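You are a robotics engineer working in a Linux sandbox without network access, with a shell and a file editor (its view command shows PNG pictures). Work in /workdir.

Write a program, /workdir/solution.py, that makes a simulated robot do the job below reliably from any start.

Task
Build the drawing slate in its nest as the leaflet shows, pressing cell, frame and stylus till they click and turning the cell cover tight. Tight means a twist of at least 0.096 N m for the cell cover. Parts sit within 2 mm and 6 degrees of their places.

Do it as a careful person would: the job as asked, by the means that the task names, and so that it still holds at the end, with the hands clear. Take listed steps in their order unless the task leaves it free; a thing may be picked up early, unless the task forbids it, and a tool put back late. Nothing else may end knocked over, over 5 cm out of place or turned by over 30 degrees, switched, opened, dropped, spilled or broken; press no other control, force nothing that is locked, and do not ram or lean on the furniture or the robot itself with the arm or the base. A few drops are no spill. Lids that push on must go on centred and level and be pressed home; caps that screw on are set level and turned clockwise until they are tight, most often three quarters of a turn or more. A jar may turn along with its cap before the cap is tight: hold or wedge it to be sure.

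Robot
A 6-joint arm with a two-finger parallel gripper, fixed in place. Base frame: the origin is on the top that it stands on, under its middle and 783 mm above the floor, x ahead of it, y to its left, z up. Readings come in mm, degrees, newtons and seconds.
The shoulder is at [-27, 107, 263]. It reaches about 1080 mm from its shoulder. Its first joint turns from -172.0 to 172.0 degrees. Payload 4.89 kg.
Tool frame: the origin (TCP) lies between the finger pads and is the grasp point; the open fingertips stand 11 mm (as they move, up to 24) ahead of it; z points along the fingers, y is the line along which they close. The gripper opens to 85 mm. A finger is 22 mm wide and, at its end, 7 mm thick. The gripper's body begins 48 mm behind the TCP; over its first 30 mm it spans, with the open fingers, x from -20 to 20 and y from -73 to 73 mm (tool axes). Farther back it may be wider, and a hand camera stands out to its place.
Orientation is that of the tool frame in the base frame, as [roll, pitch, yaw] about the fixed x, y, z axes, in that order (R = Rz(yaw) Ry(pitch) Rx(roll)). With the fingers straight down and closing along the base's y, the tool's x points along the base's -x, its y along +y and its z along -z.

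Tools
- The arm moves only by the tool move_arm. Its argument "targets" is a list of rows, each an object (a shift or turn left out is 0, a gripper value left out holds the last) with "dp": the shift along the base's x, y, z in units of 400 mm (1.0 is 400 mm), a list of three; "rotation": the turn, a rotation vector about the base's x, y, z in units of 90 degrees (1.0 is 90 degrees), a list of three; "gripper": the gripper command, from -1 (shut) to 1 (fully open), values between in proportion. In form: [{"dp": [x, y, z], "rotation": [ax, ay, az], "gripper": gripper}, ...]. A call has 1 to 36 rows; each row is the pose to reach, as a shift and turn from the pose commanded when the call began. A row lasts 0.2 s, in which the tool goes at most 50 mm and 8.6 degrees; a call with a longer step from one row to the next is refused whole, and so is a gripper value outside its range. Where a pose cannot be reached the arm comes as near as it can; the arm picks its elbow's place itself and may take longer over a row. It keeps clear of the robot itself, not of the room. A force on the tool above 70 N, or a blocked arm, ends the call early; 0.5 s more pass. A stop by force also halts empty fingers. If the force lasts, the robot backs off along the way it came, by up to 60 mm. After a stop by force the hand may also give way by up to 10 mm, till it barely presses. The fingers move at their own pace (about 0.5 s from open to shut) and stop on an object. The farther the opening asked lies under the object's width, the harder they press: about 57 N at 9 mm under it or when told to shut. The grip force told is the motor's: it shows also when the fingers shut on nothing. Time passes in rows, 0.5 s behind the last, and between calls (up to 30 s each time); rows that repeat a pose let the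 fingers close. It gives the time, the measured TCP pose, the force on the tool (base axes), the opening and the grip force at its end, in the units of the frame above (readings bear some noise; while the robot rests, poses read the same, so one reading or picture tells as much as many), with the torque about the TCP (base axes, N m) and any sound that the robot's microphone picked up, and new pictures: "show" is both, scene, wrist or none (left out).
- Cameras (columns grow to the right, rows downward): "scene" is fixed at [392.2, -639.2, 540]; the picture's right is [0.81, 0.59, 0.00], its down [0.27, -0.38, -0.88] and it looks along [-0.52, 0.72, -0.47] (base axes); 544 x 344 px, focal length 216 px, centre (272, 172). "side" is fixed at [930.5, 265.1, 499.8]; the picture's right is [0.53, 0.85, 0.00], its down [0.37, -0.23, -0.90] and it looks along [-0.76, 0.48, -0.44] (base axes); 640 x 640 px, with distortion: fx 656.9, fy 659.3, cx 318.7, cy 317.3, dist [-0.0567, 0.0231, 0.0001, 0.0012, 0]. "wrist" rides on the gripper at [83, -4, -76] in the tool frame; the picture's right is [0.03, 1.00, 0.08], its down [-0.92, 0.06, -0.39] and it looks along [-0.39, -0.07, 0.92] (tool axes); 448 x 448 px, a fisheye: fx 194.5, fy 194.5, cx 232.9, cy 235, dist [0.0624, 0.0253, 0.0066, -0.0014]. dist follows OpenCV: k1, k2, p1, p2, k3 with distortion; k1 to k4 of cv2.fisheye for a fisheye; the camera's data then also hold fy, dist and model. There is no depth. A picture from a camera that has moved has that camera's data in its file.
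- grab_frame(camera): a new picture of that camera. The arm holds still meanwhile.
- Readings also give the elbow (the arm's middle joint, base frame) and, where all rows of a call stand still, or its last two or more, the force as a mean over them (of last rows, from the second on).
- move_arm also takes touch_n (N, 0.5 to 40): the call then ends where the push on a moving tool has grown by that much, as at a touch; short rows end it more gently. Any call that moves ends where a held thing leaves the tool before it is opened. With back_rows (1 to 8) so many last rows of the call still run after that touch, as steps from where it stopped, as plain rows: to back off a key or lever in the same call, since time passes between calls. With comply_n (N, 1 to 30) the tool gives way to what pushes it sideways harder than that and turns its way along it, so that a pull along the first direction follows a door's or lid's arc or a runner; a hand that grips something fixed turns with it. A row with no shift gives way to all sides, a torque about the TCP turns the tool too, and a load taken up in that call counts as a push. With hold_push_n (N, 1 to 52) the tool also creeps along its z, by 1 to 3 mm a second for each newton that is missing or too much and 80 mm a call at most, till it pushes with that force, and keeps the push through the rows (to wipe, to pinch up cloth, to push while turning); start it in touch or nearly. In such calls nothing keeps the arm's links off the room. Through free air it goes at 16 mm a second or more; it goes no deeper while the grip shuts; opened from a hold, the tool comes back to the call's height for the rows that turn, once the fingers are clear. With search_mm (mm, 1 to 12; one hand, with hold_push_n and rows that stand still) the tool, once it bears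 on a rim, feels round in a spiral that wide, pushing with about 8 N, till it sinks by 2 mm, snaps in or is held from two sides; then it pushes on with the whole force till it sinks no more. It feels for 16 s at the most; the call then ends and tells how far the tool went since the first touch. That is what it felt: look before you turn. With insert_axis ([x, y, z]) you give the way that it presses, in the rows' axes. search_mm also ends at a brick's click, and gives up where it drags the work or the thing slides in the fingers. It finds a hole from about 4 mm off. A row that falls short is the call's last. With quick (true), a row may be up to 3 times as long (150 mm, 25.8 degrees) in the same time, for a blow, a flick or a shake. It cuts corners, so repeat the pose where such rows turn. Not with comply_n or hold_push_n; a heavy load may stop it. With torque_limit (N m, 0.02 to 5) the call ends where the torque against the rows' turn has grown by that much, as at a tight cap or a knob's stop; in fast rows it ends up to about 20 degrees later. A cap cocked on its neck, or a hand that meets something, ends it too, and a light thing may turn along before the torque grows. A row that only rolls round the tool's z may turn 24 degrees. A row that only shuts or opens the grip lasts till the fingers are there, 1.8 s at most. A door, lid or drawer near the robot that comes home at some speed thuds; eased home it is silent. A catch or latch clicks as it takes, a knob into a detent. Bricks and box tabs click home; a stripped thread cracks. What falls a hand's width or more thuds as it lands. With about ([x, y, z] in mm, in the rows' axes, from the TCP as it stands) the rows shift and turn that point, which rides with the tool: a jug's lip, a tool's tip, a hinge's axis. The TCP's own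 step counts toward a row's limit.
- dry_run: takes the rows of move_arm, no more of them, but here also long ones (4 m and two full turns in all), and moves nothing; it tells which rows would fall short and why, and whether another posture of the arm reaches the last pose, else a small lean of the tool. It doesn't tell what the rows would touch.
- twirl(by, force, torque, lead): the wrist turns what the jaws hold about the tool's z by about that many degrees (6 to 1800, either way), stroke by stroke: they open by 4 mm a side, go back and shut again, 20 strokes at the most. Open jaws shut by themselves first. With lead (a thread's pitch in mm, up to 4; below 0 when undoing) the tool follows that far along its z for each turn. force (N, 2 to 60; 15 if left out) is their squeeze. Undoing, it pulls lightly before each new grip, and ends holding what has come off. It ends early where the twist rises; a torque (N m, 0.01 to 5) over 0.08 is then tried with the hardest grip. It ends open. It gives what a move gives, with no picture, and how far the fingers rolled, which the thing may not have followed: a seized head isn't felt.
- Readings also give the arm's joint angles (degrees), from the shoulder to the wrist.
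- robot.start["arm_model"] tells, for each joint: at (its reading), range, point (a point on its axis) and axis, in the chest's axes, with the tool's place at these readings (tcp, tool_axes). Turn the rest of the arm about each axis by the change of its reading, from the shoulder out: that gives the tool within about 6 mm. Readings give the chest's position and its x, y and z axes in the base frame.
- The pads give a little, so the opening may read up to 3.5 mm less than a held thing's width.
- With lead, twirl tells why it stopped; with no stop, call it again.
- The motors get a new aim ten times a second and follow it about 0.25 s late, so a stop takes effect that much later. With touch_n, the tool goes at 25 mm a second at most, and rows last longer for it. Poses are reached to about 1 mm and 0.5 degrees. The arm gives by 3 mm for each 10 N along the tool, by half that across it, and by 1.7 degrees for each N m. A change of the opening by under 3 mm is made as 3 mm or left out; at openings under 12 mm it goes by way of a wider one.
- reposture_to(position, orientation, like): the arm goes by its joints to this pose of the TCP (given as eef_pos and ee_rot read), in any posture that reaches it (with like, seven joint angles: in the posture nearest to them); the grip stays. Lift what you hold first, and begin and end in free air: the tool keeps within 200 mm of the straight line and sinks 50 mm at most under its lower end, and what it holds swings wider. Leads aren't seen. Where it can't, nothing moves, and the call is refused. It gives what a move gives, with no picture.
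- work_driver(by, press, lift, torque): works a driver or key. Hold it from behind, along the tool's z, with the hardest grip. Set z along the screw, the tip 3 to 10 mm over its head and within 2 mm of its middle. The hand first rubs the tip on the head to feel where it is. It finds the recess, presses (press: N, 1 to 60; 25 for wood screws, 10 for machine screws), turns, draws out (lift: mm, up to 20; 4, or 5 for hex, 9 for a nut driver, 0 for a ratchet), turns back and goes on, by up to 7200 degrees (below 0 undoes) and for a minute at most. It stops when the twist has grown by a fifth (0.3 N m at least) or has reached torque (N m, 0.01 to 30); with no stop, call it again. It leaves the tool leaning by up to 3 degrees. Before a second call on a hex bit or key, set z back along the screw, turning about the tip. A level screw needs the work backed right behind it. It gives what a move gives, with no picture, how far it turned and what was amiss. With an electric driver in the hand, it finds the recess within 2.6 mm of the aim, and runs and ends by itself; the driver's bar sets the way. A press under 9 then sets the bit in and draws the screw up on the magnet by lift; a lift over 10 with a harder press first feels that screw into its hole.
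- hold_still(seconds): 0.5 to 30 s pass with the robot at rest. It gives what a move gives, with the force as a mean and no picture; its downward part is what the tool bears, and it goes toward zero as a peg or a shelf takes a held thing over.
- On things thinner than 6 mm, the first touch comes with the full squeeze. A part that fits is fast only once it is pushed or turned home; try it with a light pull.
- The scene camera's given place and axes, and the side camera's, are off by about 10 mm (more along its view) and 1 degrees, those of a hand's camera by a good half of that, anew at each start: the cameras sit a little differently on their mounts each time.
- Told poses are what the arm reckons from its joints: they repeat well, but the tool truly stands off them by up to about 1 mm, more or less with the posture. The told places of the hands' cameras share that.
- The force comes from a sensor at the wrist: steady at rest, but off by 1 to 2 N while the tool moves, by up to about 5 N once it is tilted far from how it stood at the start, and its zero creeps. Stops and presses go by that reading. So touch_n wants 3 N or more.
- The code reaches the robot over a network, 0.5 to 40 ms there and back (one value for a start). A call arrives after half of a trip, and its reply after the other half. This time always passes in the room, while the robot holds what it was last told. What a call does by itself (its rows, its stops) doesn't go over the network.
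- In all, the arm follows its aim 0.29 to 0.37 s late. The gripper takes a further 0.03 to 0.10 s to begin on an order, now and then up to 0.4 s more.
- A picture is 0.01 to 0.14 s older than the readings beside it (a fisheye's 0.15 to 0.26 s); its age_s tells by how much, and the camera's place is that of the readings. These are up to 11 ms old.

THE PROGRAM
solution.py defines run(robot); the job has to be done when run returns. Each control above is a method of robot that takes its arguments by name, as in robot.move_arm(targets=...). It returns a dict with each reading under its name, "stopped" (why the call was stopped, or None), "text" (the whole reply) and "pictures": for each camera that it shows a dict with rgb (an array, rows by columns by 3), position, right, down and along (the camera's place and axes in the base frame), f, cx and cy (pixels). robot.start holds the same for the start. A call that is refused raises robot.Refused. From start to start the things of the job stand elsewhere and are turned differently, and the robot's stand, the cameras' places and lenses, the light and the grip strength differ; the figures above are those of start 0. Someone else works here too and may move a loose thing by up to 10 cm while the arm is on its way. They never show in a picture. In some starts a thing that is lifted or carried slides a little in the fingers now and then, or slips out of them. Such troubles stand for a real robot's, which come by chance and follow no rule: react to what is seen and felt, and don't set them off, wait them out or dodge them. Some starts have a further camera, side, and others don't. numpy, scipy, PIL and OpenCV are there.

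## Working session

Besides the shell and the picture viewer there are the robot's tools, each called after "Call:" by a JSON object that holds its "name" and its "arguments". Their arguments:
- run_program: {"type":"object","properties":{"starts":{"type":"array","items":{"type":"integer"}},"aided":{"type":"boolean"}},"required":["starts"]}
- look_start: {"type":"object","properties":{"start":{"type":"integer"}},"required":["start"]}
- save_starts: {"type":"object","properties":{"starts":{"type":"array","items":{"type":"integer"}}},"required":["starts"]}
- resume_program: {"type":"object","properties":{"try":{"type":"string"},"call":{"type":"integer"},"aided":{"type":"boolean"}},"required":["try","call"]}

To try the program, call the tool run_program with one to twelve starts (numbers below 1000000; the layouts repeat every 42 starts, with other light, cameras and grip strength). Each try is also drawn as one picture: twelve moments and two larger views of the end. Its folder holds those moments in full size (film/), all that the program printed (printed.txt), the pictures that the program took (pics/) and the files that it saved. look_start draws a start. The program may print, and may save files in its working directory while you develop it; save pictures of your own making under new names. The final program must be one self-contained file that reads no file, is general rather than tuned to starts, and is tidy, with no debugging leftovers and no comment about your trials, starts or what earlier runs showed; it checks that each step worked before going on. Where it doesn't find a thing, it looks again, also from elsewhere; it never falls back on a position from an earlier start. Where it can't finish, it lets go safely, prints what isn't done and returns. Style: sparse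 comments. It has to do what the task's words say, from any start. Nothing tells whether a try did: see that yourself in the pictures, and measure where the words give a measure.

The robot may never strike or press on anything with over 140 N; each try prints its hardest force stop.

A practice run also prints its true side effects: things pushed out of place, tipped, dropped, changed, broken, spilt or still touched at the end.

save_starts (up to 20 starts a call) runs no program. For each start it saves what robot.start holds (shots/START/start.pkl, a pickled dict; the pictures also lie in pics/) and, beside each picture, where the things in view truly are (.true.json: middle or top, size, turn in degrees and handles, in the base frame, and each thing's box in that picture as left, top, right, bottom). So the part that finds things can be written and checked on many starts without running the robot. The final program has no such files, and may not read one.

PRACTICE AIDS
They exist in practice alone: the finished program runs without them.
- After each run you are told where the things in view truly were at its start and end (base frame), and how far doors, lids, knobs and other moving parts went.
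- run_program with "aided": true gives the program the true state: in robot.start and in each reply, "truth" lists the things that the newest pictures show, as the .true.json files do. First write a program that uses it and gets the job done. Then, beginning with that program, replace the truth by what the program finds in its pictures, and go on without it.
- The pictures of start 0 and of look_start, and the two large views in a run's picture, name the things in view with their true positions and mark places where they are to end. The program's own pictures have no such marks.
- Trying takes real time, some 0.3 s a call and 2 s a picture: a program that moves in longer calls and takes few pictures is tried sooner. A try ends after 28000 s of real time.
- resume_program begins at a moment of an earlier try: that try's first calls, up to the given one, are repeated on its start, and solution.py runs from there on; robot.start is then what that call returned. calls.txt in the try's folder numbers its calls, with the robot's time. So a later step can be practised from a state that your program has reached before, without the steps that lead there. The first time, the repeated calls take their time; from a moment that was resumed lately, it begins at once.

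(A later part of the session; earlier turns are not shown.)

```bash
cd /workdir && cat src/b2_parts.py src/b3_spot.py
```

```text
# ---------------------------------------------------------------- the parts (mm, at nominal size, from their feet)

FLOOR = 2.45
SLIDER_SEAT = (16, -37.8, FLOOR)
LIGHT, DARK, BLUE, GREEN, YELLOW, RED = (1, 1, 1), (-1, -1, -1), (0, 0, 1), (-0.7, 1, -0.7), (1, 1, -2), (2, -1, -1)


def crest(outline, z, tone=LIGHT, hole=False):
    """The upper edge alone of a wall."""
    return loft(outline, (z - 1, z), solid=False, hole=hole, sharp=True, tone=tone).only(lambda x, y, h: h > z - 0.1)


def ring(outer, inner, z, tone=LIGHT):
    return crest(outer, z, tone) + crest(inner, z, tone, hole=True)


def tube(outer, inner, heights, tone):
    return loft(circle(outer), heights, solid=False, tone=tone) + loft(circle(inner), heights, hole=True, tone=tone)


RIM = crest(oblong(149.8, 91.7, 7), 8.5, BLUE)
RIBS = (crest(oblong(2.2, 56), 9).at((-61, 0, 0)) + crest(oblong(2.2, 56), 9).at((25, 0, 0))
        + crest(oblong(146.3, 88.2, 5.3), 8.5, hole=True))
for x, y in ((-40, -26), (4, 26)):
    RIBS += ring(circle(23), circle(20.5), 5.5).at((x, 0, 0)) + crest(oblong(15.8, 1.9), 6.6).at((53, y, 0))
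LEAFLET = crest(oblong(300, 340, step=4), 2, BLUE).at((150, 170, 0)).only(lambda x, y, z: (x < 100) & (y < 150))
RELIEF = [(oblong(2.2, 56) + [x, 0], 9) for x in (-61, 25)] + [(circle(23) + [x, 0], 5.5) for x in (-40, 4)]
RELIEF += [(oblong(150, 92), FLOOR), (oblong(19, 12) + [16, -37.8], 9)]
for x, y in itertools.product((-1, 1), repeat=2):
    RELIEF += [(oblong(2, 92) + [74 * x, 0], 8.5), (oblong(150, 2) + [0, 45 * y], 8.5),
               (oblong(2, 10) + [50.4 * x - 18, 27 * y], 13), (oblong(10, 2) + [46 * x - 18, 31.3 * y], 13),
               (circle(4) + [66.2 * x, 37.1 * y], 12.2), (circle(3) + [53 + 10.5 * x, -3.25], 12.2),
               (oblong(16, 2) + [53, 26 * y], 6.6)]
SUPPORTS = {"magnet": [circle(11)], "cell": [circle(12)], "board": [oblong(20, 6) + [0, y] for y in (-21, 21)],
            "screen": [oblong(6, 42) + [x, 0] for x in (-29, 29)]}


@dataclass
class Grip:
    at: tuple           # the point midway between the fingertips
    yaw: float
    width: float
    spare: float        # how much higher the fingers would still hold
    cost: float = 0.0
    seats: bool = True  # whether the fingers have room to open at the seat


@dataclass
class Part:
    """A part as it rests on one face."""
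    name: str
    size: tuple
    shape: Shape
    period: int             # the turn that leaves it the same, 0 if it is round
    grips: list
    yaws: range = range(1)  # the turns to try when matching it
    colour: object = None
    fair: float = 0.5       # the score from which a rough match counts
    sure: float = 0.42      # the share of its edges that a close fit has to find
    sunk: float = 0.0       # how much of it the seat hides
    falls: tuple = ()       # the turns that lay it on a side
    body: Pose = None       # its own frame, if it lies on its side

    def scaled(self, k):
        grips = [replace(grip, at=np.multiply(grip.at, k), width=grip.width * k) for grip in self.grips]
        size = np.multiply(self.size, k)
        return replace(self, size=size, shape=self.shape.at(scale=k), sunk=self.sunk * k, grips=grips)

    def seated(self):
        shape = self.shape.only(lambda x, y, z: (z >= self.sunk) | (abs(self.shape.edges[:, 1, 2]) < 0.1))
        shape.edges[:, 0, 2] = np.maximum(shape.edges[:, 0, 2], self.sunk)
        return replace(self, shape=shape, falls=())

    def postures(self):
        lying = []
        for axis in self.falls:
            R = turn(axis)
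            size = abs(R) @ self.size
            body = Pose(UP * size[2] / 2 - R[:, 2] * self.size[2] / 2, R)
            grips = [Grip(share * size * UP, yaw, width, 0.22 * size[2], cost)
                     for yaw, width in ((0, size[1]), (90, size[0])) for share, cost in ((0.22, 0), (0.42, 20))]
            lying.append(replace(self, size=size, shape=self.shape.at(body.p, R), period=360, yaws=range(0, 180, 10),
                                 body=body, grips=grips))
        return [self] + lying


def round_grips(at, width, spare, cost=0.0):
    return [Grip(at, yaw, width, spare, cost) for yaw in range(0, 180, 15)]


def make_parts(k):
    stroke = crest(oblong(10, 1.7, step=0.7), 3.3, DARK).only(lambda x, y, z: abs(x) > 1)
    cell = loft(circle(20), (0, 3.2)) + stroke + stroke.at(R=turn([0, 0, 90]))
    magnet = loft(circle(18), (0, 0.6, 4.4, 5), (0.6, 0, 0, 0.6))
    board = (loft(oblong(30, 62, 1.5), (0, 1.6), tone=GREEN) + tube(24.7, 21.5, (1.6, 3.6), DARK).at((0, 15.5, 0))
             + tube(18.7, 16.1, (1.6, 4.6), LIGHT).at((0, -18.2, 0)))
    screen = crest(oblong(94, 55.7), 4, DARK)
    slider = loft(oblong(14, 7, step=1.2), (0, 1.1, 15, 17), (0.6, 0, 0, 1), tone=RED)
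    key = loft(circle(14), (0, 11.2, 12.6), (0, 0, 1.2), tone=(3, -1, -3))
    frame = loft(oblong(150, 91.7, 7, 3), (0, 5.6, 6.6), (0, 0, 1.2), solid=False, tone=YELLOW)
    for hole, x, y in ((oblong(88.5, 50, step=3), -18, 0), (circle(23.7), 53, 15.5), (circle(16.8), 53, -18.2),
                       (oblong(17, 9.4), 16, -37.8)):
        frame += loft(hole, (4.8, 6.6), hole=True, tone=YELLOW).at((x, y, 0))
    fin = loft(oblong(25, 4.7, step=1.2), (5.8, 13.6), sharp=True, tone=LIGHT).only(lambda x, y, z: z > 13)
    cover = loft(circle(28.2), (3.5, 5.8)) + fin
    stylus = loft(circle(8), (-47, -37.5, 45, 47), (3.3, 0, 0, 1.3), tone=(-2, 1, 1)).at((0, 0, 4), turn([0, 90, 0]))
    board_grips = ([Grip((x, 0, -3.3), 0, 62, 1.8, abs(x + 3.3)) for x in (-3.3, -7, 0)]
                   + [Grip((x, 0, -0.6), 0, 62, 0.8, 35) for x in (-3.3, -12, 8)]
                   + [Grip((0, y, -0.6), 90, 30, 0.8, 45, seats=False) for y in (0, -14, 14)]
                   + round_grips((0, -18.2, 1.2), 18.7, 1.0, 70))
    slider_grips = [Grip((0, 0, 9), 0, 7, 2.5), Grip((0, 0, 9), 90, 14, 2, 8)]
    screen_grips = [Grip((x, 0, -2), 0, 58, 3, abs(x) / 3) for x in (0, -8, 8, -18, 18)]
    rails = (-6, -35.4), (-20, -35.4), (-40, -35.4), (-6, 35.4), (-28, 35.4)
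    frame_grips = [Grip((x, y, 1.7), 0, 20.9, 2, abs(x) / 10) for x, y in rails]
    frame_grips.append(Grip((-68.6, 0, 1.7), 90, 12.8, 2, 8))
    cover_grips = round_grips((0, 0, 1), 28.2, 2.2) + [Grip((0, 0, 7.5), yaw, width, 2, seats=False)
                                                       for yaw, width in ((0, 4.7), (90, 25))]
    stylus_grips = [Grip((x, 0, 0.8), 0, 8, 1.8, abs(x) / 4) for x in (0, -12, 12)]
    stylus_grips += [Grip((x, 0, 0.8), 0, 8, 1.8, 10, seats=False) for x in (-30, 34)]
    stylus_grips += [Grip((x, 0, 4.2), 0, 8, 0.8, 25, seats=False) for x in (0, -12, 12)]
    parts = [
        Part("magnet", (18, 18, 5), magnet, 0, round_grips((0, 0, 0.2), 18, 1.5), sunk=2),
        Part("board", (30, 62, 4.6), board, 360, board_grips, range(0, 360, 5), fair=0.27, sure=0.32),
        Part("cell", (20, 20, 3.2), cell, 0, round_grips((0, 0, -1.3), 20, 2.0), range(0, 90, 15), fair=0.33, sunk=1.5),
        Part("slider", (14, 7, 17), slider, 180, slider_grips, range(0, 180, 10), is_red, sunk=5.5,
             falls=((0, 90, 0), (90, 0, 0))),
        Part("key", (14, 14, 12.6), key, 0, round_grips((0, 0, 2.5), 14, 4), colour=is_orange, sure=0.47, sunk=3,
             falls=((0, 90, 0),)),
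        Part("screen", (96, 58, 4), screen, 180, screen_grips, range(0, 180, 3), fair=0.6, sure=0.62),
        Part("frame", (150, 92, 6.6), frame, 360, frame_grips, range(0, 360, 180), is_yellow, sure=0.28),
        Part("cover", (28, 28, 13.6), cover, 0, cover_grips, range(0, 180, 12), fair=0.4, sure=0.5),
        Part("stylus", (94, 8, 8), stylus, 360, stylus_grips, range(0, 360, 180), is_teal),
    ]
    return {part.name: part.scaled(k) for part in parts}


def guises(part):
    """Further ways to make out a part that has fallen on its face, or on something of its own shade."""
    blank = {"shape": part.shape.only(lambda *_: ~part.shape.tone.any(1)), "yaws": range(1)}
    changes = {"magnet": [{"colour": is_black, "falls": ((0, 90, 0),), "sure": 0.55}, {"fair": 0.3}],
               "board": [{"fair": 0.15}],
               "cell": [dict(blank, sure=0.47)],
               "key": [{"colour": is_glaring}, {"colour": None, "fair": 0.2}],
               "screen": [{"fair": 0.2}],
               "cover": [dict(blank, sure=0.62)],
               "stylus": [{"colour": partial(tinted, hue=182, spread=14, saturation=0.3), "fair": 0.35}],
               "frame": [{"colour": partial(tinted, hue=hue, spread=20, saturation=0.25)} for hue in (58, 64)]}
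    return [replace(part, **change) for change in changes.get(part.name, [])]


def is_red(rgb):
    return tinted(rgb, 355, 20, 0.5)


def is_orange(rgb):
    return tinted(rgb, 32, 20, 0.45)


def is_deep_orange(rgb):
    return tinted(rgb, 25, 14, 0.45, 150)


def is_glaring(rgb):
    return is_orange(rgb) | tinted(rgb, 32, 14, 0.3, 150) | tinted(rgb, 56, 20, 0.15, 240)


def is_yellow(rgb):
    return tinted(rgb, 56, 20, 0.25)


def is_teal(rgb):
    return tinted(rgb, 182, 20, 0.38, 95) | tinted(rgb, 182, 20, 0.2, 150)


def is_green(rgb):
    return tinted(rgb, 150, 28, 0.35, 55)


def is_grey(rgb):
    return rgb.min(-1) > 0.72 * rgb.max(-1)


def is_black(rgb):
    return is_grey(rgb + 5) & (rgb[..., 1] < 1.08 * rgb[..., 0] + 1) & (rgb.max(-1) < 115)


def is_blue(rgb):
    return tinted(rgb, 220, 30, 0.35)


def calibrate(views, rough, level_known=False):
    """Fits the back's pose and size together with the camera's seat on the hand."""
    mount = views[0].mount
    slate, seat, scale = rough, Pose(mount.p, mount.R), 1.0
    spread = [4, 4, 8, 0.5, 0.5, 0.5, 8, 8, 0 if level_known else 2, 0.03, 0.03, 3, 0.04]
    stages = (RIM, is_blue, (24, 16, 12, 9, 6, 4, 3)), (RIM + RIBS, None, (4, 3, 3, 2, 2, 1.5, 1.5))
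    for shape, inside, reaches in stages:
        def build(x):
            mount.p, mount.R = seat.p + x[:3], seat.R @ turn(x[3:6])
            return shape.at(slate.p + x[6:9], turn(x[9:12]) @ slate.R, scale + x[12])
        x, found = fit(views, build, spread, inside, reaches)
        slate, seat, scale = Pose(slate.p + x[6:9], turn(x[9:12]) @ slate.R), Pose(mount.p, mount.R), scale + x[12]
    return slate, scale, found.min()


def refine(views, shape, pose, spread, inside=None, reaches=(4, 3, 2, 1.5)):
    """Fits a pose; spread is how far it may be out sideways, upward, in tilt and in yaw."""
    def moved(x):
        return Pose(pose.p + x[:3], pose.R @ turn(x[3:]))

    def build(x):
        return shape.at(moved(x).p, moved(x).R)
    x, found = fit(views, build, np.repeat(spread, (2, 1, 2, 1)), inside, reaches)
    return moved(x), found


# ---------------------------------------------------------------- spotting parts

def sweep(plan, shape, yaws):
    """How well a shape's upper edges match at each place of a plan, and at which yaw."""
    smooth = cv2.GaussianBlur(plan.rgb if shape.tone.any() else plan.rgb @ VIVID, (0, 0), 0.7)
    slopes = np.stack([cv2.Sobel(smooth, -1, *order, scale=0.25) for order in ((1, 0), (0, 1))])
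    size = np.sqrt((slopes ** 2).sum((0, 3))) + 10
    tones, kinds, counts = np.unique(shape.tone, axis=0, return_inverse=True, return_counts=True)
    maps, scores, pad, n = {}, [], int(60 / plan.step), len(size)
    for yaw in yaws:
        sums = np.zeros((len(tones), n, n), np.float32)
        for (point, _, *faces), kind in zip(shape.edges @ turn([0, 0, yaw]).T, kinds.ravel()):
            way, tone = round(heading(sum(faces)) / 15) % 24, np.float32(unit(tones[kind]))
            if (way, kind) not in maps:
                across, along = np.tensordot(np.float32(turn([0, 0, 180 - 15 * way])[:2, :2]), slopes, 1)
                step = (across @ tone if tone.any() else norm(across, axis=-1)) - 0.7 * norm(along, axis=-1)
                maps[way, kind] = np.pad(np.maximum(-0.2, step / size) * plan.clear / np.float32(counts[kind]), pad)
            column, row = np.int32(np.round(point[:2] / plan.step)) + pad
            sums[kind] += maps[way, kind][row:row + n, column:column + n]
        scores.append(np.sqrt(np.maximum(sums, 0)).mean(0) ** 2)
    return np.max(scores, 0), np.array(yaws)[np.argmax(scores, 0)]


def spot(view, part, level, free):
    """Where the part may lie on about that level, as rough poses with their scores."""
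    shape = part.shape.only(lambda x, y, z: part.shape.shown(1e4 * UP)[0])
    top = part.size[2] * 0.7 if part.colour else shape.edges[:, 0, 2].mean()
    height = view.pose.p[2] - level - top
    plan = Plan(view, Pose([*view.pose.p[:2], level + top]), 2.2 * height, height / 160)
    plan.clear &= free(part, view.pose.p, plan.points)
    results = []
    if part.colour:
        mask = cv2.medianBlur(np.uint8(part.colour(plan.rgb)), 3)
        for operation in (cv2.MORPH_CLOSE, cv2.MORPH_OPEN):
            mask = cv2.morphologyEx(mask, operation, disc(1.9 / plan.step))
        area = part.size[0] * part.size[1]
        for blob in blobs(plan, mask > 0, area / 8, area * 4):
            if part.name == "key" and view.sample(view.project([blob.p])).max() < 125:  # brown shade, not orange
                continue
            miss = min(abs(np.log(np.sort(p.size[:2]) / (blob.width, blob.length))).sum() for p in part.postures())
            results.append((np.exp(-0.7 * miss), Pose(blob.p - top * UP, turn([0, 0, blob.yaw]))))
        return sorted(results, key=lambda result: -result[0])

    def share(mask, size):
        return cv2.blur(np.float32(mask), (int(size / plan.step) | 1,) * 2)
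    scores, yaws = sweep(plan, shape.only(lambda x, y, z: np.arange(len(x)) % (len(x) // 90 + 1) == 0), part.yaws)
    if part.name == "board":
        scores *= share(is_green(plan.rgb), 28) > 0.15
    elif part.name == "key":
        scores *= share(is_orange(plan.rgb), 8) > 0.85
    else:
        scores *= share(is_grey(plan.rgb), part.size[1] * 0.6) > 0.85
        scores *= (part.name == "cover") | (share(is_yellow(plan.rgb), 30) < 0.35)
    for _ in range(4):
        _, score, _, cell = cv2.minMaxLoc(scores)
        results.append((score, Pose(plan.place(cell) - top * UP, turn([0, 0, yaws[cell[::-1]]]))))
        cv2.circle(scores, cell, int(12 / plan.step), 0, -1)
    return [result for result in results if result[0] > part.fair / 2]


def levelled(part, pose):
    """The same pose, but with no roll about the stylus's own axis."""
    if part.name != "stylus":
        return pose
    side = unit(np.cross(UP, pose.R[:, 0]))
    R = np.array([pose.R[:, 0], side, np.cross(pose.R[:, 0], side)]).T
    return Pose(pose(UP * part.size[2] / 2) - R[:, 2] * part.size[2] / 2, R)


def polish(views, part, pose):
    """Fits a part from close by; a tilt is taken only where it plainly fits better."""
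    flat, flat_found = refine(views, part.shape, pose, (1.5, 1.5, 0, 4))
    free, free_found = refine(views, part.shape, pose, (1.5, 1.5, 6, 4))
    if part.size[0] > 80 or free_found.mean() > flat_found.mean() + 0.08:
        return levelled(part, free), free_found
    return flat, flat_found


def propped(views, part, pose, found):
    """Tries whether a part that matches poorly leans on something."""
    middle = pose(UP * part.size[2] / 2)
    ray = unit(views[0].pose.p - middle)
    poses = [Pose(middle + rise * ray, turn(tilt * turn([0, 0, way])[0]) @ pose.R) @ Pose(-UP * part.size[2] / 2)
             for tilt in (10, 20, 32, 45) for way in range(0, 360, 30) for rise in range(-6, 7, 2)]
    leaning, better = refine(views, part.shape, search(views, part.shape, poses, 2, 1)[0], (1.5, 1.5, 8, 8))
    return (leaning, better) if better.mean() - 0.12 > max(min(0.43, part.sure), found.mean()) else (pose, found)


def measure(views, part, rough):
    """The posture, pose and match of a part that the first of several views has spotted."""
    def best(shape, poses, reach):
        return search(views, shape, poses, reach, 1)[0]
    ray = (rough.p - views[0].pose.p) / (rough.p - views[0].pose.p)[2]
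    levels = [rough.shifted(ray * rise) for rise in range(-14, 21, 2)]
    if part.name == "frame":
        starts = [(part, refine(views, part.shape, rough @ spun(yaw), (4, 6, 8, 5), part.colour, (14, 14, 10, 7, 4))[0])
                  for yaw in part.yaws]
    elif part.name == "stylus":
        slants = [q @ Pose(R=turn([0, angle, 0])) for q in levels for angle in range(-15, 16, 5)]
        axis, _ = polish(views, part, best(part.shape, slants, 3))
        ends = part.shape.only(lambda x, y, z: abs(x) > 0.38 * part.size[0])
        starts = [(part, best(ends, [axis @ spun(yaw, (x, 0, 0)) for x in range(-25, 26)], 0)) for yaw in part.yaws]
    else:
        starts = []
        for posture in part.postures():
            yaws = posture.yaws if part.falls or part.colour else range(0, part.period or 1, 180)
            starts.append((posture, best(posture.shape, [q @ spun(yaw) for q in levels for yaw in yaws], 2)))
    if part.name == "screen":
        starts.append((part, refine(views, part.shape, starts[0][1], (4, 6, 10, 5), None, (12, 12, 9, 6, 4))[0]))
    results = [(posture, *polish(views, posture, pose)) for posture, pose in starts]
    if part.size[0] < 80 and all(found.mean() < 0.68 for _, _, found in results):
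        results = [(result[0], *propped(views, *result)) for result in results]
    return max(results, key=lambda r: r[2].mean() + search(views, r[0].shape, [r[1]], 0, 1)[1])


def sag(view, part, pose):
    """How far a held part has slid down from a pose; the fingers' shadow may spoil its colours."""
    shape = part.shape + part.shape.toneless()
    return max(np.arange(0, 7, 0.5), key=lambda z: search([view], shape, [pose.shifted(-z * UP)], 0, 1)[1] - z / 80)


def unevenness(view, pose):
    """How much the middle of a part differs from a smooth shading; a plus sign or a fin makes it large."""
    grid = corners(range(-5, 6), range(-5, 6), [1])
    shade = view.sample(view.project(pose(grid + 3 * UP))).mean(1)
    return np.std(shade - grid @ np.linalg.lstsq(grid, shade, rcond=None)[0]) / shade.mean()


def face_width(view, part, pose):
    """The share of a round part's width over which its top is evenly coloured."""
    rays = turn(np.outer(range(0, 360, 10), UP))[:, None, :, 0] * np.arange(0, 0.7, 0.01)[:, None]
    colours = view.sample(view.project(pose((rays + UP) * part.size)))[..., :2]
    steps = norm(colours[:, 25:] - colours[:, :25].mean((0, 1)), axis=-1)
    radii = 0.25 + np.cumprod(steps < 16 + steps.max(1, keepdims=True) / 10, 1).sum(1) / 100
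    return np.percentile(radii[:18] + radii[18:], 15)


def chamfer_vote(view, part, pose):
    """Positive where the outline of a lying part has its blunted corners at the end that the pose says."""
    ways = turn(np.outer(np.arange(0, 360, 3), UP))[:, :2, 0]

    def lopsidedness(outline):
        extent = (outline @ ways.T).max(0) + (outline @ ways.T).min(0)
        return extent - ways @ np.linalg.lstsq(ways, extent, rcond=None)[0]
    outlines = [view.project((pose @ spun(yaw))(part.shape.edges[:, 0])) for yaw in (0, 180)]
    middle = view.project(pose(UP * part.size[2] / 2))
    radii = (((np.vstack(outlines) - middle) @ ways.T).max(0) / np.maximum(ways @ ways.T, 1e-3)).min(1)
    offsets = np.arange(-3.5, 3.01, 0.25)
    reds = view.sample(middle + (radii[:, None] + offsets)[..., None] * ways[:, None])[..., 0]
    falls = np.maximum(0, -np.diff(reds)) ** 2
    radii += falls @ (offsets[1:] - 0.125) / (falls.sum(1) + 1e-6)
    said, other, seen = map(lopsidedness, outlines + [middle + radii[:, None] * ways])
    return (2 * seen - said - other) @ (said - other) / ((said - other) @ (said - other))
```

```bash
cd /workdir && sed -n 1,310p src/d2_job.py
```

```text
# ---------------------------------------------------------------- choosing a grip

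@dataclass
class Move:
    """A way to take a part to a goal; hold is the tool's pose in the part's frame."""
    cost: float
    hold: Pose
    width: float
    spare: float
    goal: Pose = None


def holds(part, leans):
    asides = (0, -5, 5, -10, 10) if part.name == "slider" else (0, -6, 6) if not part.period else (0,)
    for grip, flip, lean, aside in itertools.product(part.grips, (0, 180), leans, asides):
        shift = np.clip(0.6 * lean, -8, 8) + aside
        if abs(shift) <= max(8, asides[-1]):
            R = down(grip.yaw + flip) @ turn([0, lean, 0])
            rise = max(0, 11 * abs(R[2, 0]) - 0.6)
            middle = grip.at + rise * UP + shift * down(grip.yaw + flip)[:, 0]
            lost = max(0, rise - shift * R[2, 0])
            cost = grip.cost + abs(lean) / 2 + 1.5 * abs(shift) + 2 * abs(aside)
            cost += 6 * lost + 20 * max(0, lost - grip.spare)
            yield Move(cost, Pose(middle - R[:, 2] * tip_length(grip.width), R), grip.width, max(0, grip.spare - lost))


@lru_cache
def finger_points(width, play):
    """The undersides of the fingers as they close on that width from so much farther out."""
    reach = np.arange(0.5, play + 17, 1.3)
    rise = np.interp(reach - play, (7, 7.1, 13, 17), (0, 3.5, 7, 25))
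    return np.array([(x, side * (width / 2 + y), tip_length(width) - z)
                     for x in np.linspace(-11, 11, 15) for side in (-1, 1) for y, z in zip(reach, rise)])


def clutter(view, tool, width):
    """How uneven the picture is where the fingers would come down."""
    steps = []
    for side in (-1, 1):
        spots = corners(np.linspace(-12, 12, 13), side * (width / 2 + np.linspace(3, 13, 6)), [tip_length(width)])
        colours = view.sample(view.project(tool(spots))).reshape(13, 6, 3)
        steps += [norm(np.diff(colours, axis=axis), axis=-1).ravel() for axis in (0, 1)]
    return np.clip(np.concatenate(steps) / 30 - 0.5, 0, 1).mean()


# ---------------------------------------------------------------- the job

@dataclass
class Step:
    name: str
    carrier: str   # the part that its seat is on
    seat: tuple
    depth: float   # the height from which it enters the seat
    slack: float   # how far above the seat it may be let go
    top: float     # the height at which the fingers feel it
    clicks: bool = False


STEPS = [Step("magnet", "back", (-40, 0, FLOOR), 3, 4, 5),
         Step("magnet", "back", (4, 0, FLOOR), 3, 4, 5),
         Step("board", "back", (53, 0, 7.1), 5.6, 2.7, 4.6),
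         Step("cell", "board", (0, 15.5, 1.6), 3, 5.6, 3.2, True),
         Step("slider", "back", SLIDER_SEAT, 8, 3.5, 17),
         Step("key", "board", (0, -18.2, 1.6), 4, 2.0, 12.6),
         Step("screen", "back", (-18, 0, 8.9), 5, 1.8, 4),
         Step("frame", "back", (0, 0, 9.5), 11, 3.6, 6.7, True),
         Step("cover", "frame", (53, 15.5, 4.6), 4, 6.5, 13.6),
         Step("stylus", "frame", (-18, 36, 7.7), 7, 4.0, 8, True)]
BOARD = STEPS[2]
TIGHT = 1.5 * 0.096  # N m, with a margin for the sensor
POKES = [(0, 0), (1.2, 0), (-1.2, 0), (0, 1.1), (0, -1.1), (2.5, 0), (-2.5, 0)]


class Job:
    def __init__(self, robot):
        self.arm = Arm(robot)
        self.bench, self.taken_from = None, None
        self.todo, self.done = list(STEPS), []

    def build(self):
        try:
            self.bench = Bench(self.arm)
        except Trouble:
            self.let_go()
            self.bench = Bench(self.arm)
        for _ in range(len(STEPS) + 8):
            self.install(self.todo[0])
            if not self.todo or self.todo[0].name in ("screen", "frame"):
                self.review()
            if not self.todo:
                return
        raise Missing("parts keep leaving their seats")

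    def seat(self, step):
        bench = self.bench
        carrier = next((seen.pose for seen in bench.seated if seen.part.name == step.carrier), bench.slate)
        return carrier @ Pose(np.multiply(step.seat, bench.scale))

    def review(self):
        """Reopens the steps of loose-fitting parts that are not seen, or under the frame felt, in their seats."""
        bench, closed = self.bench, not self.bench.wanted("frame")
        view = bench.look_at(bench.slate([30, -20, 0]), 55)
        for step, seen in list(zip(self.done, bench.seated)):
            gone = step.name in ("magnet", "slider", "key", "screen") and seen.bareness(view) > 0.2
            if closed and step.name in ("slider", "key") and not gone:
                gone = abs(self.press(step, seen.pose)) > 1.5
            if gone:
                self.reopen(step)

    def reopen(self, step):
        LOG("TROUBLE", step.name, "gone from its seat")
        print(f"Trying the {step.name} again: it is no longer in its seat.")
        self.bench.leads[step.name].insert(0, self.bench.seated.pop(self.done.index(step)))
        self.bench.strayed.add(step.name)
        self.done.remove(step)
        self.todo = sorted(self.todo + [step], key=STEPS.index)

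    def board_adrift(self, step):
        """Whether a strayed cell or key, or the fetching of it, has knocked the board off its pegs."""
        if step.carrier != "board" or step.name not in self.bench.strayed or not self.bench.wanted("frame"):
            return False
        goal = self.seat(BOARD)
        seen = self.check(BOARD, goal)
        return not seen or seen.pose.p[2] > goal.p[2] + 2.5 or seen.pose.tilt > 5

    def install(self, step):
        """Gets a part home, whatever comes between, unless an earlier step has to be taken up again."""
        goal, trouble = self.seat(step), "it could not be held the right way"
        self.arm.sounds, self.failed = "", []
        self.regrips, self.doubts, self.drags, self.threaded, self.righted = 0, 0, 0, False, False
        for _ in range(14):
            try:
                if self.board_adrift(step):
                    return self.reopen(BOARD)
                if not self.bring(step, goal):
                    continue
                if step.name == "cover":  # its thread tugs at the slate as it takes, which can jolt the key out
                    self.review()
                if step is self.todo[0]:
                    self.doubts += 1
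                    seen = self.finish(step, goal)
                    self.bench.leads[step.name].pop(0)
                    self.bench.seated.append(replace(seen, pose=spun(seen.pose.yaw, [*seen.pose.p[:2], goal.p[2]])))
                    self.done.append(self.todo.pop(0))
                return
            except Trouble as error:
                LOG("TROUBLE", step.name, str(error)[:150])
                print(f"Trying the {step.name} again: {error}.")
                trouble, self.righted = error, False
                self.bench.strayed.add(step.name)
                self.let_go()
        raise Missing(f"the {step.name} would not go in: {trouble}")

    def bring(self, step, goal):
        """Puts the part on its seat, or else makes one move toward that; tells which."""
        seen = self.lead = self.uncovered(step.name)
        if seen.pose.tilt > 25 and (step.name == "key" or step.name in ("magnet", "cell") and len(self.failed) % 2):
            self.lift_out(seen)
            return False
        if step.name in self.bench.strayed and not (self.caught(step) or self.righted) and seen.upturned:
            (self.lay_down if step.name == "key" else self.turn_over)(seen)
            return False
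        if self.on_seat(step, seen, goal) and (self.doubts < 2 or self.caught(step) or step.name == "cover"):
            return True
        self.doubts = 0
        if seen.part.body:
            (self.topple if step.name == "magnet" else self.stand_up)(seen)
            return False
        if seen.part.size[2] < 6 and sum(apart(tool.p, seen.pose.p) < 20 for tool in self.failed) >= 2 + self.drags:
            self.drags += 2
            self.drag(seen)
            return False

        def seating(seen):
            goals = [(0, goal @ spun(yaw)) for yaw in range(0, 360, seen.part.period or 15)]
            part = replace(seen.part, grips=[grip for grip in seen.part.grips if grip.seats])
            most_lean = 6 if step.name in ("magnet", "cell") else 30
            return self.choose(replace(seen, part=part), goals, most_lean, max(0.0, step.slack - 1.2))
        move = seating(seen)
        if step.name == "cover" and apart(seen.pose.p, goal.p) < 12:  # cocked in its hole, it would be held aslant
            move.cost += 60
        if move.cost > 30:
            stops = [(extra + 10 + 25 * self.regrips + seating(Sighting(seen.part, pose)).cost, pose)
                     for extra, pose in self.stops(seen)]
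            detour = self.choose(seen, stops)
            if detour.cost <= move.cost:
                self.regrips += 1
                self.shelve(seen, detour)
                return False
        self.pick(seen, move)
        if step.name == "cover":
            self.slide_in(move)
        else:
            self.insert(seen.part, move, step)
        return True

    def uncovered(self, name):
        """Finds a part, first moving away what lies on it, or a frame close beside it once a grip has failed."""
        bench = self.bench
        seen = bench.find(name)
        for other in bench.others(seen):
            room = 12 if self.failed and other.part.name == "frame" else -3
            if other.part.name in ("frame", "stylus") and other.distance(seen.outline, 2) < room + 7:
                other = bench.find(other.part.name)
                if other.distance(seen.outline, 2) < room:
                    self.shelve(other, self.choose(other, self.clearings(other, (0, -20, 20))))
                    self.failed = []
                    return bench.find(name)
        return seen

    def rest(self, yaw, ahead=0.0):
        """A bare spot on the back's floor, or later on the screen, for changing the grip."""
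        place = (-18, 0, 12.9) if any(step.name == "screen" for step in self.done) else (-18, 24, FLOOR)
        return self.bench.slate @ spun(yaw, np.multiply(place, self.bench.scale) + [0, ahead, 0])

    def stops(self, seen):
        """Where a part may be set down on its way, to be taken anew, each with its cost."""
        if max(seen.part.size) < 35:
            return [(0, self.rest(yaw)) for yaw in range(0, 360, 30)]
        if seen.part.name == "stylus":  # it cannot roll from the diagonals of the frame's window
            return [(0, self.rest(yaw) @ Pose([-2, 0, 0])) for yaw in (-151, -29, 29, 151)]
        turns = [(10, seen.pose @ spun(yaw)) for yaw in (-25, -15, 15, 25) if seen.part.period]
        return turns + [(cost + 30, pose) for cost, pose in self.clearings(seen, (-60, -35, 35, 60))[:12]]

    def clearings(self, seen, turns):
        """Places beside the nest to set a part down, the nearer and roomier the cheaper."""
        bench, goals = self.bench, []
        for x, y, yaw in itertools.product(range(-420, -130, 12), range(-150, 90, 12), turns):
            there = Sighting(seen.part, spun(seen.pose.yaw + yaw, bench.slate([x, y, 8])))
            outline = there.outline
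            room = min([other.distance(outline, 2) for other in bench.others(seen)]
                       + [there.distance(other.pose.p, 2) for other in bench.others(seen)]
                       + [-box_distance(bench.slate.inv()(outline)[:, :2] - [-300, -30], [200, 175]).max()])
            goals.append((norm(there.pose.p - seen.pose.p) / 10 + 3 * max(0, 20 - room), there.pose))
        return sorted(goals, key=lambda goal: goal[0])[:40]

    def choose(self, seen, goals, most_lean=42, drop=0.0):
        """The best grip that serves both where the part lies and so far above one of the goals."""
        arm, depths = self.arm, self.bench.relief(seen)

        def cost_at(tool, width, play, spare):
            cost = arm.strain(tool, width + 4 * play, (0, 35))
            if cost == np.inf or depths(tool(arm.underside))[1] > -3:
                return np.inf
            deep = depths(tool(finger_points(width, play)))
            cost += np.interp(deep, (0, spare, spare + 1, spare + 10), (0, 3 * spare, 40, 70)) @ (1, 0.25)
            return cost if deep[0] < 16 else np.inf
        moves = list(holds(seen.part, range(-most_lean, most_lean + 1, 6)))
        for move in moves:
            tool = seen.pose @ move.hold
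            move.cost += cost_at(tool, move.width, 4, move.spare)
            if move.cost < np.inf and seen.views:
                move.cost += 40 * clutter(seen.views[0], tool, move.width)
                alike = [q for q in self.failed if norm(q.p - tool.p) < 7 and abs(q.R[:, 1] @ tool.R[:, 1]) > 0.8]
                move.cost += 25 * len(alike)
        best = replace(moves[0], cost=np.inf)
        for move in sorted(moves, key=lambda move: move.cost):
            for extra, goal in goals:
                if move.cost + extra + 1 < best.cost:
                    cost = move.cost + extra + cost_at(goal.shifted(drop * UP) @ move.hold, move.width, 2.5, 0.6)
                    if cost < best.cost:
                        best = replace(move, cost=cost, goal=goal)
        return best

    def pick(self, seen, move):
        """Takes a part, and corrects the move's hold to how it truly sits in the fingers."""
        arm, part, pose = self.arm, seen.part, seen.pose
        if not move.goal:
            raise Missing(f"the {part.name} is out of reach")
        LOG("choose", move.cost, move.width, move.hold.p, "lean", 180 - move.hold.tilt, "yaw", wrap((move.goal @ move.hold).yaw + 180 - self.bench.slate.yaw))
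        lowest = move.hold(corners((-11, 11), [0], [tip_length(move.width)]))[:, 2].min()
        across = (pose @ move.hold).R[:, 1]
        up = pose.R[:, 2] if part.name == "slider" and pose.tilt < 35 else UP
        above, up = part.size[2] - lowest + 5 + pose.tilt / 6, unit(up - across * (across @ up))
        arm.travel((pose @ move.hold).shifted((above + 6) * up), self.bench.level, move.width + 16)
        views = seen.views + [arm.look()]
        pose, match = refine(views, part.shape, pose, (1, 1, pose.tilt > 1, 2))
        pose = levelled(part, pose)
        LOG("pre", pose.p - seen.pose.p, match, sight=Sighting(part, pose, views))
        if match[-1] < 0.2 and not self.bench.in_slot(part, pose.p):
            raise Trouble(f"the {part.name} is no longer there")
        tool = pose @ move.hold
        arm.settle(tool.shifted(above * up), move.width + 8)
        self.failed.append(tool)
        fallen = part.name in self.bench.strayed or pose.p[2] < self.bench.slate.p[2] - 5
        if arm.sink(tool.shifted(-2.5 * (fallen and (lowest < 1.4 or part.size[2] < 6)) * up), up):
            LOG("touched", (arm.pose.p - tool.p) @ up)
            if (arm.pose.p - tool.p) @ up > move.spare + 1.8:
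                raise Trouble(f"something is in the way beside the {part.name}")
            arm.push(3)
            arm.push(3, gap=move.width - 4)
        else:
            arm.jaws(move.width - 4)
        off = tool.inv()(arm.pose.p) * [1, 0, 1]
        LOG("grip", off, arm.gap - move.width, arm.reply["grasp_force"], shot=1)
        if abs(arm.gap - move.width) > 2.5:
            raise Trouble(f"the {part.name} was not gripped")
        move.hold, self.taken_from = move.hold @ Pose(off), arm.pose
        body = corners((-0.5, 0, 0.5), (-0.5, 0, 0.5), [0.5]) * part.size
        arm.load = np.c_[move.hold.inv()(body), np.zeros(len(body))]
        self.lead = seen
        arm.through([arm.aim.shifted(12 * up)], step=5)
        self.failed.pop()

    def insert(self, part, move, step):
        """Lowers the held part into its seat, feeling about for it if need be, and lets go."""
        arm, tool = self.arm, move.goal @ move.hold
        above = step.depth + 6
        arm.travel(tool.shifted((above + 5) * UP), self.bench.level + (15 if part.name == "frame" else 0))
        LOG("carried", arm.gap - move.width, shot=1)
```

```bash
cd /workdir && sed -n 310,600p src/d2_job.py
```

```text
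        LOG("carried", arm.gap - move.width, shot=1)

        def poke(x, y):
            arm.settle(tool.shifted(tool.R @ [x, y, 0] * [1, 1, 0] + above * UP))
            slid = sag(arm.look(), part, arm.pose @ move.hold.inv())
            arm.feel(above + 3, 1.0)
            LOG("poke", x, y, tool.inv()(arm.pose.p), "slid", slid)
            return arm.pose.p[2] - tool.p[2] - slid
        heights = []
        for x, y in POKES:
            heights.append(poke(x, y))
            if heights[-1] < step.slack or min(heights) < min(max(heights), step.depth) - 1.3:
                break
        deepest = np.argmin(heights + 0.15 * np.arange(len(heights)))
        if heights[-1] > step.slack and deepest < len(heights) - 1:
            poke(*POKES[deepest])
        self.release(move)

    def slide_in(self, move):
        """Slides the held cover into its hole from the frame's end, where the thread's tug rocks the key least."""
        arm, tool = self.arm, move.goal @ move.hold
        sides = turn(np.outer(self.bench.slate.yaw - np.arange(0, 136, 45), UP)) @ [5.5, 0, 0]
        side = next((side for side in sides if arm.clearance(tool.shifted(side), move.width) > -2), sides[-1])
        beside = tool.shifted(10 * UP + side)
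        arm.travel(beside.shifted(5 * UP), self.bench.level)
        arm.settle(beside)
        LOG("beside", wrap(heading(side) - self.bench.slate.yaw), arm.clearance(tool.shifted(side), move.width), arm.gap - move.width, shot=1)
        arm.feel(13, 1.0)
        arm.slide(12 if tool.tilt > 165 else 4, -1.4 * side)  # the push steadies the slate, but makes the tool lag
        arm.push(3, [arm.aim.shifted(0.4 * side)] * 6)
        LOG("slid in", (move.goal @ move.hold).inv()(arm.pose.p), arm.reply["ft_force"], arm.reply["moment"])
        self.release(move)

    def release(self, move):
        arm = self.arm
        arm.jaws(move.width + 5)
        self.lead.pose, self.taken_from, arm.load = move.goal, None, arm.load[:0]
        arm.through([arm.aim.shifted(16 * UP)], step=5)

    def shelve(self, seen, move):
        """Sets a part down for the while."""
        self.pick(seen, move)
        self.arm.travel((move.goal @ move.hold).shifted(12 * UP), self.bench.level + 15)
        self.arm.feel(32, 1.5)
        LOG("shelved", self.arm.pose.p - (move.goal @ move.hold).p, shot=1)
        self.release(move)

    def drag(self, seen):
        """Draws a flat part out of a tight corner, with the fingertips on its top."""
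        arm, part, depths = self.arm, seen.part, self.bench.relief(seen)

        def hindrance(points, shift):
            return 9 * sum(max(0, depths(points + share * shift)[0]) for share in np.linspace(0, 1, 9))

        def cost(shift):
            there = seen.pose.shifted(shift)
            return self.choose(Sighting(part, there), [(0, there)], 6).cost + hindrance(seen.outline + 2 * UP, shift)
        shift = min((turn(way * UP) @ [length, 0, 0] for length in (10, 20, 30) for way in range(0, 360, 20)), key=cost)
        top = seen.pose(part.size[2] * UP) + (tip_length(0) - 0.5) * UP
        tools = [Pose(top + ahead * unit(shift), down(yaw)) for ahead in (3, 7) for yaw in range(0, 360, 15)]
        tool = min(tools, key=lambda q: hindrance(q(finger_points(0, 1)), shift) + arm.strain(q, 0, (0, 35)))
        LOG("drag", self.bench.slate.R.T @ shift, cost(shift))
        arm.travel(tool.shifted(8 * UP), self.bench.level, 0)
        if arm.feel(12) and arm.allows(tool.shifted(shift)):
            arm.slide(3, shift, 1.5, touch_n=10)
            seen.pose = seen.pose.shifted(shift)
        arm.shift(12 * UP)

    def stand_up(self, seen):
        """Lays a fallen key or slider on the bare spot with its top to the front, or tips it upright from there."""
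        bench, part, pose = self.bench, seen.part, seen.pose
        resting = norm(pose.p - self.rest(0).p) < 6
        views = seen.views
        if resting:
            height = self.rest(0).p[2] - bench.slate.p[2] + 33.5
            views = [bench.look_at(pose.p, height, yaws=[yaw]) for yaw in range(-100, 101, 20)]
        votes = [chamfer_vote(view, part, refine([view], part.shape, pose, (1, 0, 0, 2))[0]) for view in views]
        LOG("votes", np.array(votes), sight=Sighting(part, pose, views))
        if sum(votes) < 0:
            pose = seen.pose = pose @ spun(180)
        body = pose @ part.body
        way = heading(body.R[:, 2])
        if not resting or abs(wrap(way - bench.slate.yaw + 90)) > 25:
            yaws = 0, -15, 15, -60, 60, -120, 120, 180
            goals = [(abs(yaw) / 2, self.rest(yaw - 90 + pose.yaw - way)) for yaw in yaws]
            return self.shelve(seen, self.choose(seen, goals))
        length, width = bench.parts[part.name].size[2], abs(np.cross(UP, part.body.R[:, 2])) @ part.size
        self.tip(seen, way, pose.p + (min(12.3, 0.83 * length) - length / 2) * body.R[:, 2] + 0.3 * UP, width, body.p)
        self.righted = True

    def topple(self, seen):
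        """Takes a magnet that stands on its edge to the bare spot, and lets it go leaning well over."""
        lean = Pose(9 * UP, turn([0, -55, 0])) @ Pose(-seen.part.size[2] / 2 * UP)
        self.shelve(seen, self.choose(seen, [(cost, pose @ lean) for cost, pose in self.stops(seen)]))

    def lift_out(self, seen):
        """Pinches a part that is stuck aslant from above, across its axis, and lets it settle on the bare spot."""
        part, own = seen.part, seen.pose @ (seen.part.body or Pose())
        level = spun(heading(own.R[:, 2]), seen.pose(part.size[2] / 2 * UP) - part.size[2] / 4 * UP)
        aslant = level.inv() @ seen.pose
        grips = [Grip(UP, yaw, max(part.size), 2.5, abs(yaw)) for yaw in range(-30, 31, 15)]
        seen.part, seen.pose = replace(part, shape=part.shape.at(aslant.p, aslant.R), grips=grips, period=360), level
        self.shelve(seen, self.choose(seen, self.stops(seen), 18))

    def lay_down(self, seen):
        """Takes an upturned key to the bare spot and tips it on its side."""
        self.shelve(seen, self.choose(seen, self.stops(seen)))
        seen = self.bench.find("key")
        pose, (width, _, height), front = seen.pose, seen.part.size, -self.bench.slate.R[:, 1]
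        if seen.part.body or norm(pose.p - self.rest(0).p) > 6:
            raise Trouble("the key did not stay where it was put")
        corner = [*pose.p[:2], self.rest(0).p[2] + 0.5] + (12.6 - width / 2) * front
        self.tip(seen, heading(front), corner, width, pose.p + (height * UP - width * front) / 2)

    def turn_over(self, seen):
        """Lays an upturned cell or cover aslant on a seated part, or tips it past its balance from there."""
        slate, R, cell = self.bench.slate, seen.pose.R, seen.part.name == "cell"
        prop = self.seat(STEPS[1])((0, 12, 5)) if cell else self.rest(0)(4.5 * UP)
        middle = seen.pose((1.6 if cell else 4.6) * UP)

        def skew(R):
            return np.hypot(*R[:2, 2]) - R[:, 2] @ slate.R[:, 1]
        if apart(middle, prop) > (4 if cell else 10) or skew(R) > 0.15:
            turns = turn(np.outer(range(0, 360, 15), UP)) @ R
            return self.shelve(seen, self.choose(seen, [(150 * skew(R), Pose(prop, R)) for R in turns]))
        corner = [*middle[:2], max(self.rest(0).p[2] + 0.8, middle[2] - 6)] + slate.R[:, 1]
        foot = middle + slate.R @ [0, 14, 6]
        self.tip(seen, slate.yaw - 90, corner, seen.part.size[0], foot, 90 if seen.pose.tilt > 14 else 102)

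    def tip(self, seen, way, corner, width, foot, angle=90):
        """Pinches a part with the fingers' corners, raises the side that points that way, and sets it on its foot."""
        R = down(way) @ turn([0, 55, 0])
        tool = Pose(corner + R @ [11, 0, -tip_length(width)], R)
        turned = Pose(self.rest(0, 6).p, down(self.bench.slate.yaw + 90) @ turn([0, 55 - angle, 0]) @ R.T) @ Pose(-foot)
        self.shelve(seen, Move(0, seen.pose.inv() @ tool, width, 1.5, turned @ seen.pose))

    def finish(self, step, goal):
        """Checks by eye that the part is on its seat, drives it home, and checks by touch that it is down."""
        seen = self.check(step, goal)
        if not seen:
            raise Trouble(f"the {step.name} is off its seat")
        home = Pose([*seen.pose.p[:2], goal.p[2]], goal.R)
        if step.name == "cover":
            self.tighten(home.p, seen.pose.yaw)
        height = self.press(step, home)
        if abs(height) > 1.2 or step.clicks and "snap" not in self.arm.sounds and height > 0.6:
            self.doubts += not step.clicks
            raise Trouble(f"the {step.name} is not down on its seat")
        if step.name in ("board", "frame"):
            seen = self.check(step, goal) or seen
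        return seen

    def caught(self, step):
        """Whether the part has clicked or threaded in, and so is not to be pulled off again."""
        return self.threaded or step.clicks and "snap" in self.arm.sounds

    def on_seat(self, step, seen, goal):
        """Whether a part lies on its seat, as far as the eye can tell."""
        off, period = goal.inv() @ seen.pose, seen.part.period
        LOG("CHECK", step.name, off.p, off.yaw, off.tilt) if norm(off.p) < 20 else 0
        if self.caught(step):
            return norm(off.p[:2]) < 5
        cocked = seen.part.body or off.tilt > (6 if step.name == "cover" else 15)
        askew = period and abs(wrap(off.yaw, period)) > 5.5
        return not (cocked or askew) and norm(off.p[:2]) < 2.6 and -3.5 < off.p[2] < step.depth + 1.5

    def check(self, step, goal):
        bench, part = self.bench, self.bench.parts[step.name].seated()
        if step.name == "key" and not bench.wanted("frame"):  # too little of it shows for a fit
            seen = Sighting(part, goal, [bench.look_at(goal.p, 50)])
            return seen if seen.bareness(*seen.views) < 0.2 else None
        seen = bench.inspect(part, goal.p, goal)
        return seen if seen and self.on_seat(step, seen, goal) else None

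    def press(self, step, goal):
        """Bears on a part, ever harder if it has to click; gives how far it then stands above its seat."""
        arm, k = self.arm, self.bench.scale
        gap, x, y = np.multiply({"frame": (64, -9, 0), "board": (0, 0, -18.2)}.get(step.name, (0, 0, 0)), k)
        top = goal([x, y, step.top * k])
        over = top + (tip_length(gap) + 8) * UP
        tools = [Pose(over, down(goal.yaw + yaw)) for yaw in range(0, 360, 180 if gap else 5)]
        tool = min(tools, key=lambda q: (arm.strain(q, gap, (-8, 16)), -arm.clearance(q, gap)))
        arm.travel(tool, self.bench.level, gap)
        arm.feel(11)
        arm.push(3)
        LOG("press", step.name, arm.tip - top[2])
        if step.name == "magnet" and arm.tip > top[2] + 1.1:
            arm.push(9, search_mm=2.5)
        if step.name == "frame" and self.caught(step) and arm.tip > top[2] + 1.2:  # the slate rides on the nest's rim
            arm.slide(8, 4 * unit(self.seat(step).p - goal.p))
            LOG("slid home", self.seat(step).p - goal.p, arm.tip - top[2], arm.reply["ft_force"])
        for force in (8, 14, 20, 27, 34, 42, 50) if step.clicks else ():
            if "snap" not in arm.sounds:
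                arm.push(force, **({"search_mm": 2.5} if (step.name, force) == ("cell", 34) else {}))
                LOG("push", force, arm.tip - top[2], arm.sounds)
        for _ in range(1 + step.clicks):
            arm.push(3)
        height = arm.tip - top[2]
        LOG("HEIGHT", step.name, height, arm.sounds)
        arm.shift(12 * UP)
        return height

    def arc(self, axis):
        """The poses of a clockwise stroke about the cover, leaning as far as the leaflet makes it needful."""
        arm, arcs = self.arm, []
        for lean in (0, -3, -6, -9, -12, -16, 5):
            R = down(arm.bearing(axis)) @ turn([0, lean, 0])
            hold = Pose((6.8 * self.bench.scale + 10 * abs(R[2, 0])) * UP - R[:, 2] * tip_length(15), R)
            poses = [spun(yaw, axis) @ hold for yaw in np.arange(150, -151, -1.5)]
            for allowed, run in itertools.groupby(poses, lambda q: arm.allows(q, 30, (0, 12))):
                run = list(run)
                spare = max(0, len(run) - 125) // 2
                arcs.append((allowed * min(len(run), 90) - abs(lean), run[spare:spare + 125]))
        return max(arcs, key=lambda arc: arc[0])[1]

    def tighten(self, axis, fin):
        """Turns the cover by the faces or the ends of its fin, stroke by stroke, till it is tight."""
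        arm, arc = self.arm, self.arc(axis)
        for count in range(12):
            stroke = list(itertools.dropwhile(lambda q: abs(wrap(q.yaw - fin, 90)) > 0.8, arc))
            if len(stroke) < 6:
                raise Missing("there is no room to turn the cover")
            width = self.bench.scale * (4.7 if abs(wrap(stroke[0].yaw - fin, 180)) < 45 else 25)
            arm.travel(stroke[0].shifted(12 * UP), -np.inf if count else self.bench.level, width + 9)
            arm.settle(arm.aim)
            if arm.feel(min(12, 10.5 + count / 2), 1.5) and arm.pose.p[2] > stroke[0].p[2] + 4:
                raise Trouble("the fingers did not get round the cover's fin")
            zero = arm.reply["moment"][2]
            arm.jaws(width - 7)
            LOG("stroke", len(stroke), 180 - stroke[0].tilt, width, arm.gap - width, arm.reply["ft_force"], arm.reply["moment"][2] * 10, zero * 10)
            tight = self.screw(stroke[1:], zero)
            LOG("turned", wrap(stroke[0].yaw - arm.pose.yaw), arm.tip - axis[2], arm.reply["moment"][2] * 10, arm.sounds)
            fin += arm.pose.yaw - stroke[0].yaw
            self.threaded = True
            arm.follow([arm.pose] * 2)
            arm.jaws(width + 9)
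            arm.shift((stroke[0].p[2] + 12 - arm.aim.p[2]) * UP, 5)
            if tight:
                return
        raise Trouble("the cover's thread did not take")

    def screw(self, stroke, zero):
        """Runs a stroke, briskly while the cover turns freely and else step by step; tells whether it came tight."""
        arm, twists = self.arm, []
        while stroke and sum(twists[-3:]) < 3 * TIGHT:
            if len(twists) >= 3 and max(twists[-2:]) < 0.06:
                arm.push(4, stroke[:1] * 2 + stroke[:-1:2] + stroke[-1:], torque_limit=0.1)
                reached = np.argmin([abs(wrap(q.yaw - arm.pose.yaw)) for q in stroke])
                stroke, twists = stroke[reached + 1:], []
                LOG("brisk", len(stroke), arm.reply["moment"][2] * 10)
            else:
                q = stroke.pop(0)
                arm.follow([Pose([*q.p[:2], arm.aim.p[2]], q.R)] * 3)
                twists.append(arm.reply["moment"][2] - zero)
                LOG("twist", twists[-1] * 10)
                if twists[-1] > 2 * TIGHT:
                    return True
        return sum(twists[-3:]) >= 3 * TIGHT

    def let_go(self):
        """Puts back what is held, opens the fingers and lifts them clear."""
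        arm = self.arm
        if self.taken_from:
            if "left the tool" in arm.reply["text"] or arm.reply["grasp_force"] < 3:
                self.lead.pose = Pose([*arm.pose.p[:2], self.bench.slate.p[2]])
            else:
                with suppress(Trouble):
                    arm.travel(self.taken_from.shifted(8 * UP), self.bench.level)
                arm.feel(arm.tip - self.bench.slate.p[2] + 10, 1.5)
        self.taken_from, arm.load = None, arm.load[:0]
        arm.jaws(arm.gap + 6)
        level = self.bench.level if self.bench else 90
        arm.shift(max(0.0, level - arm.pose.p[2]) * UP, 8)

    def withdraw(self):
        with suppress(Trouble):
            self.let_go()
            if self.bench:
                self.bench.look_at(self.bench.slate([-60, -20, 0]), 140)


def run(robot):
    job = Job(robot)
    try:
        job.build()
    except Exception as error:
        print(f"Stopped: {error}. Not done: {', '.join(step.name for step in job.todo) or 'the last check'}.")
    job.withdraw()
```

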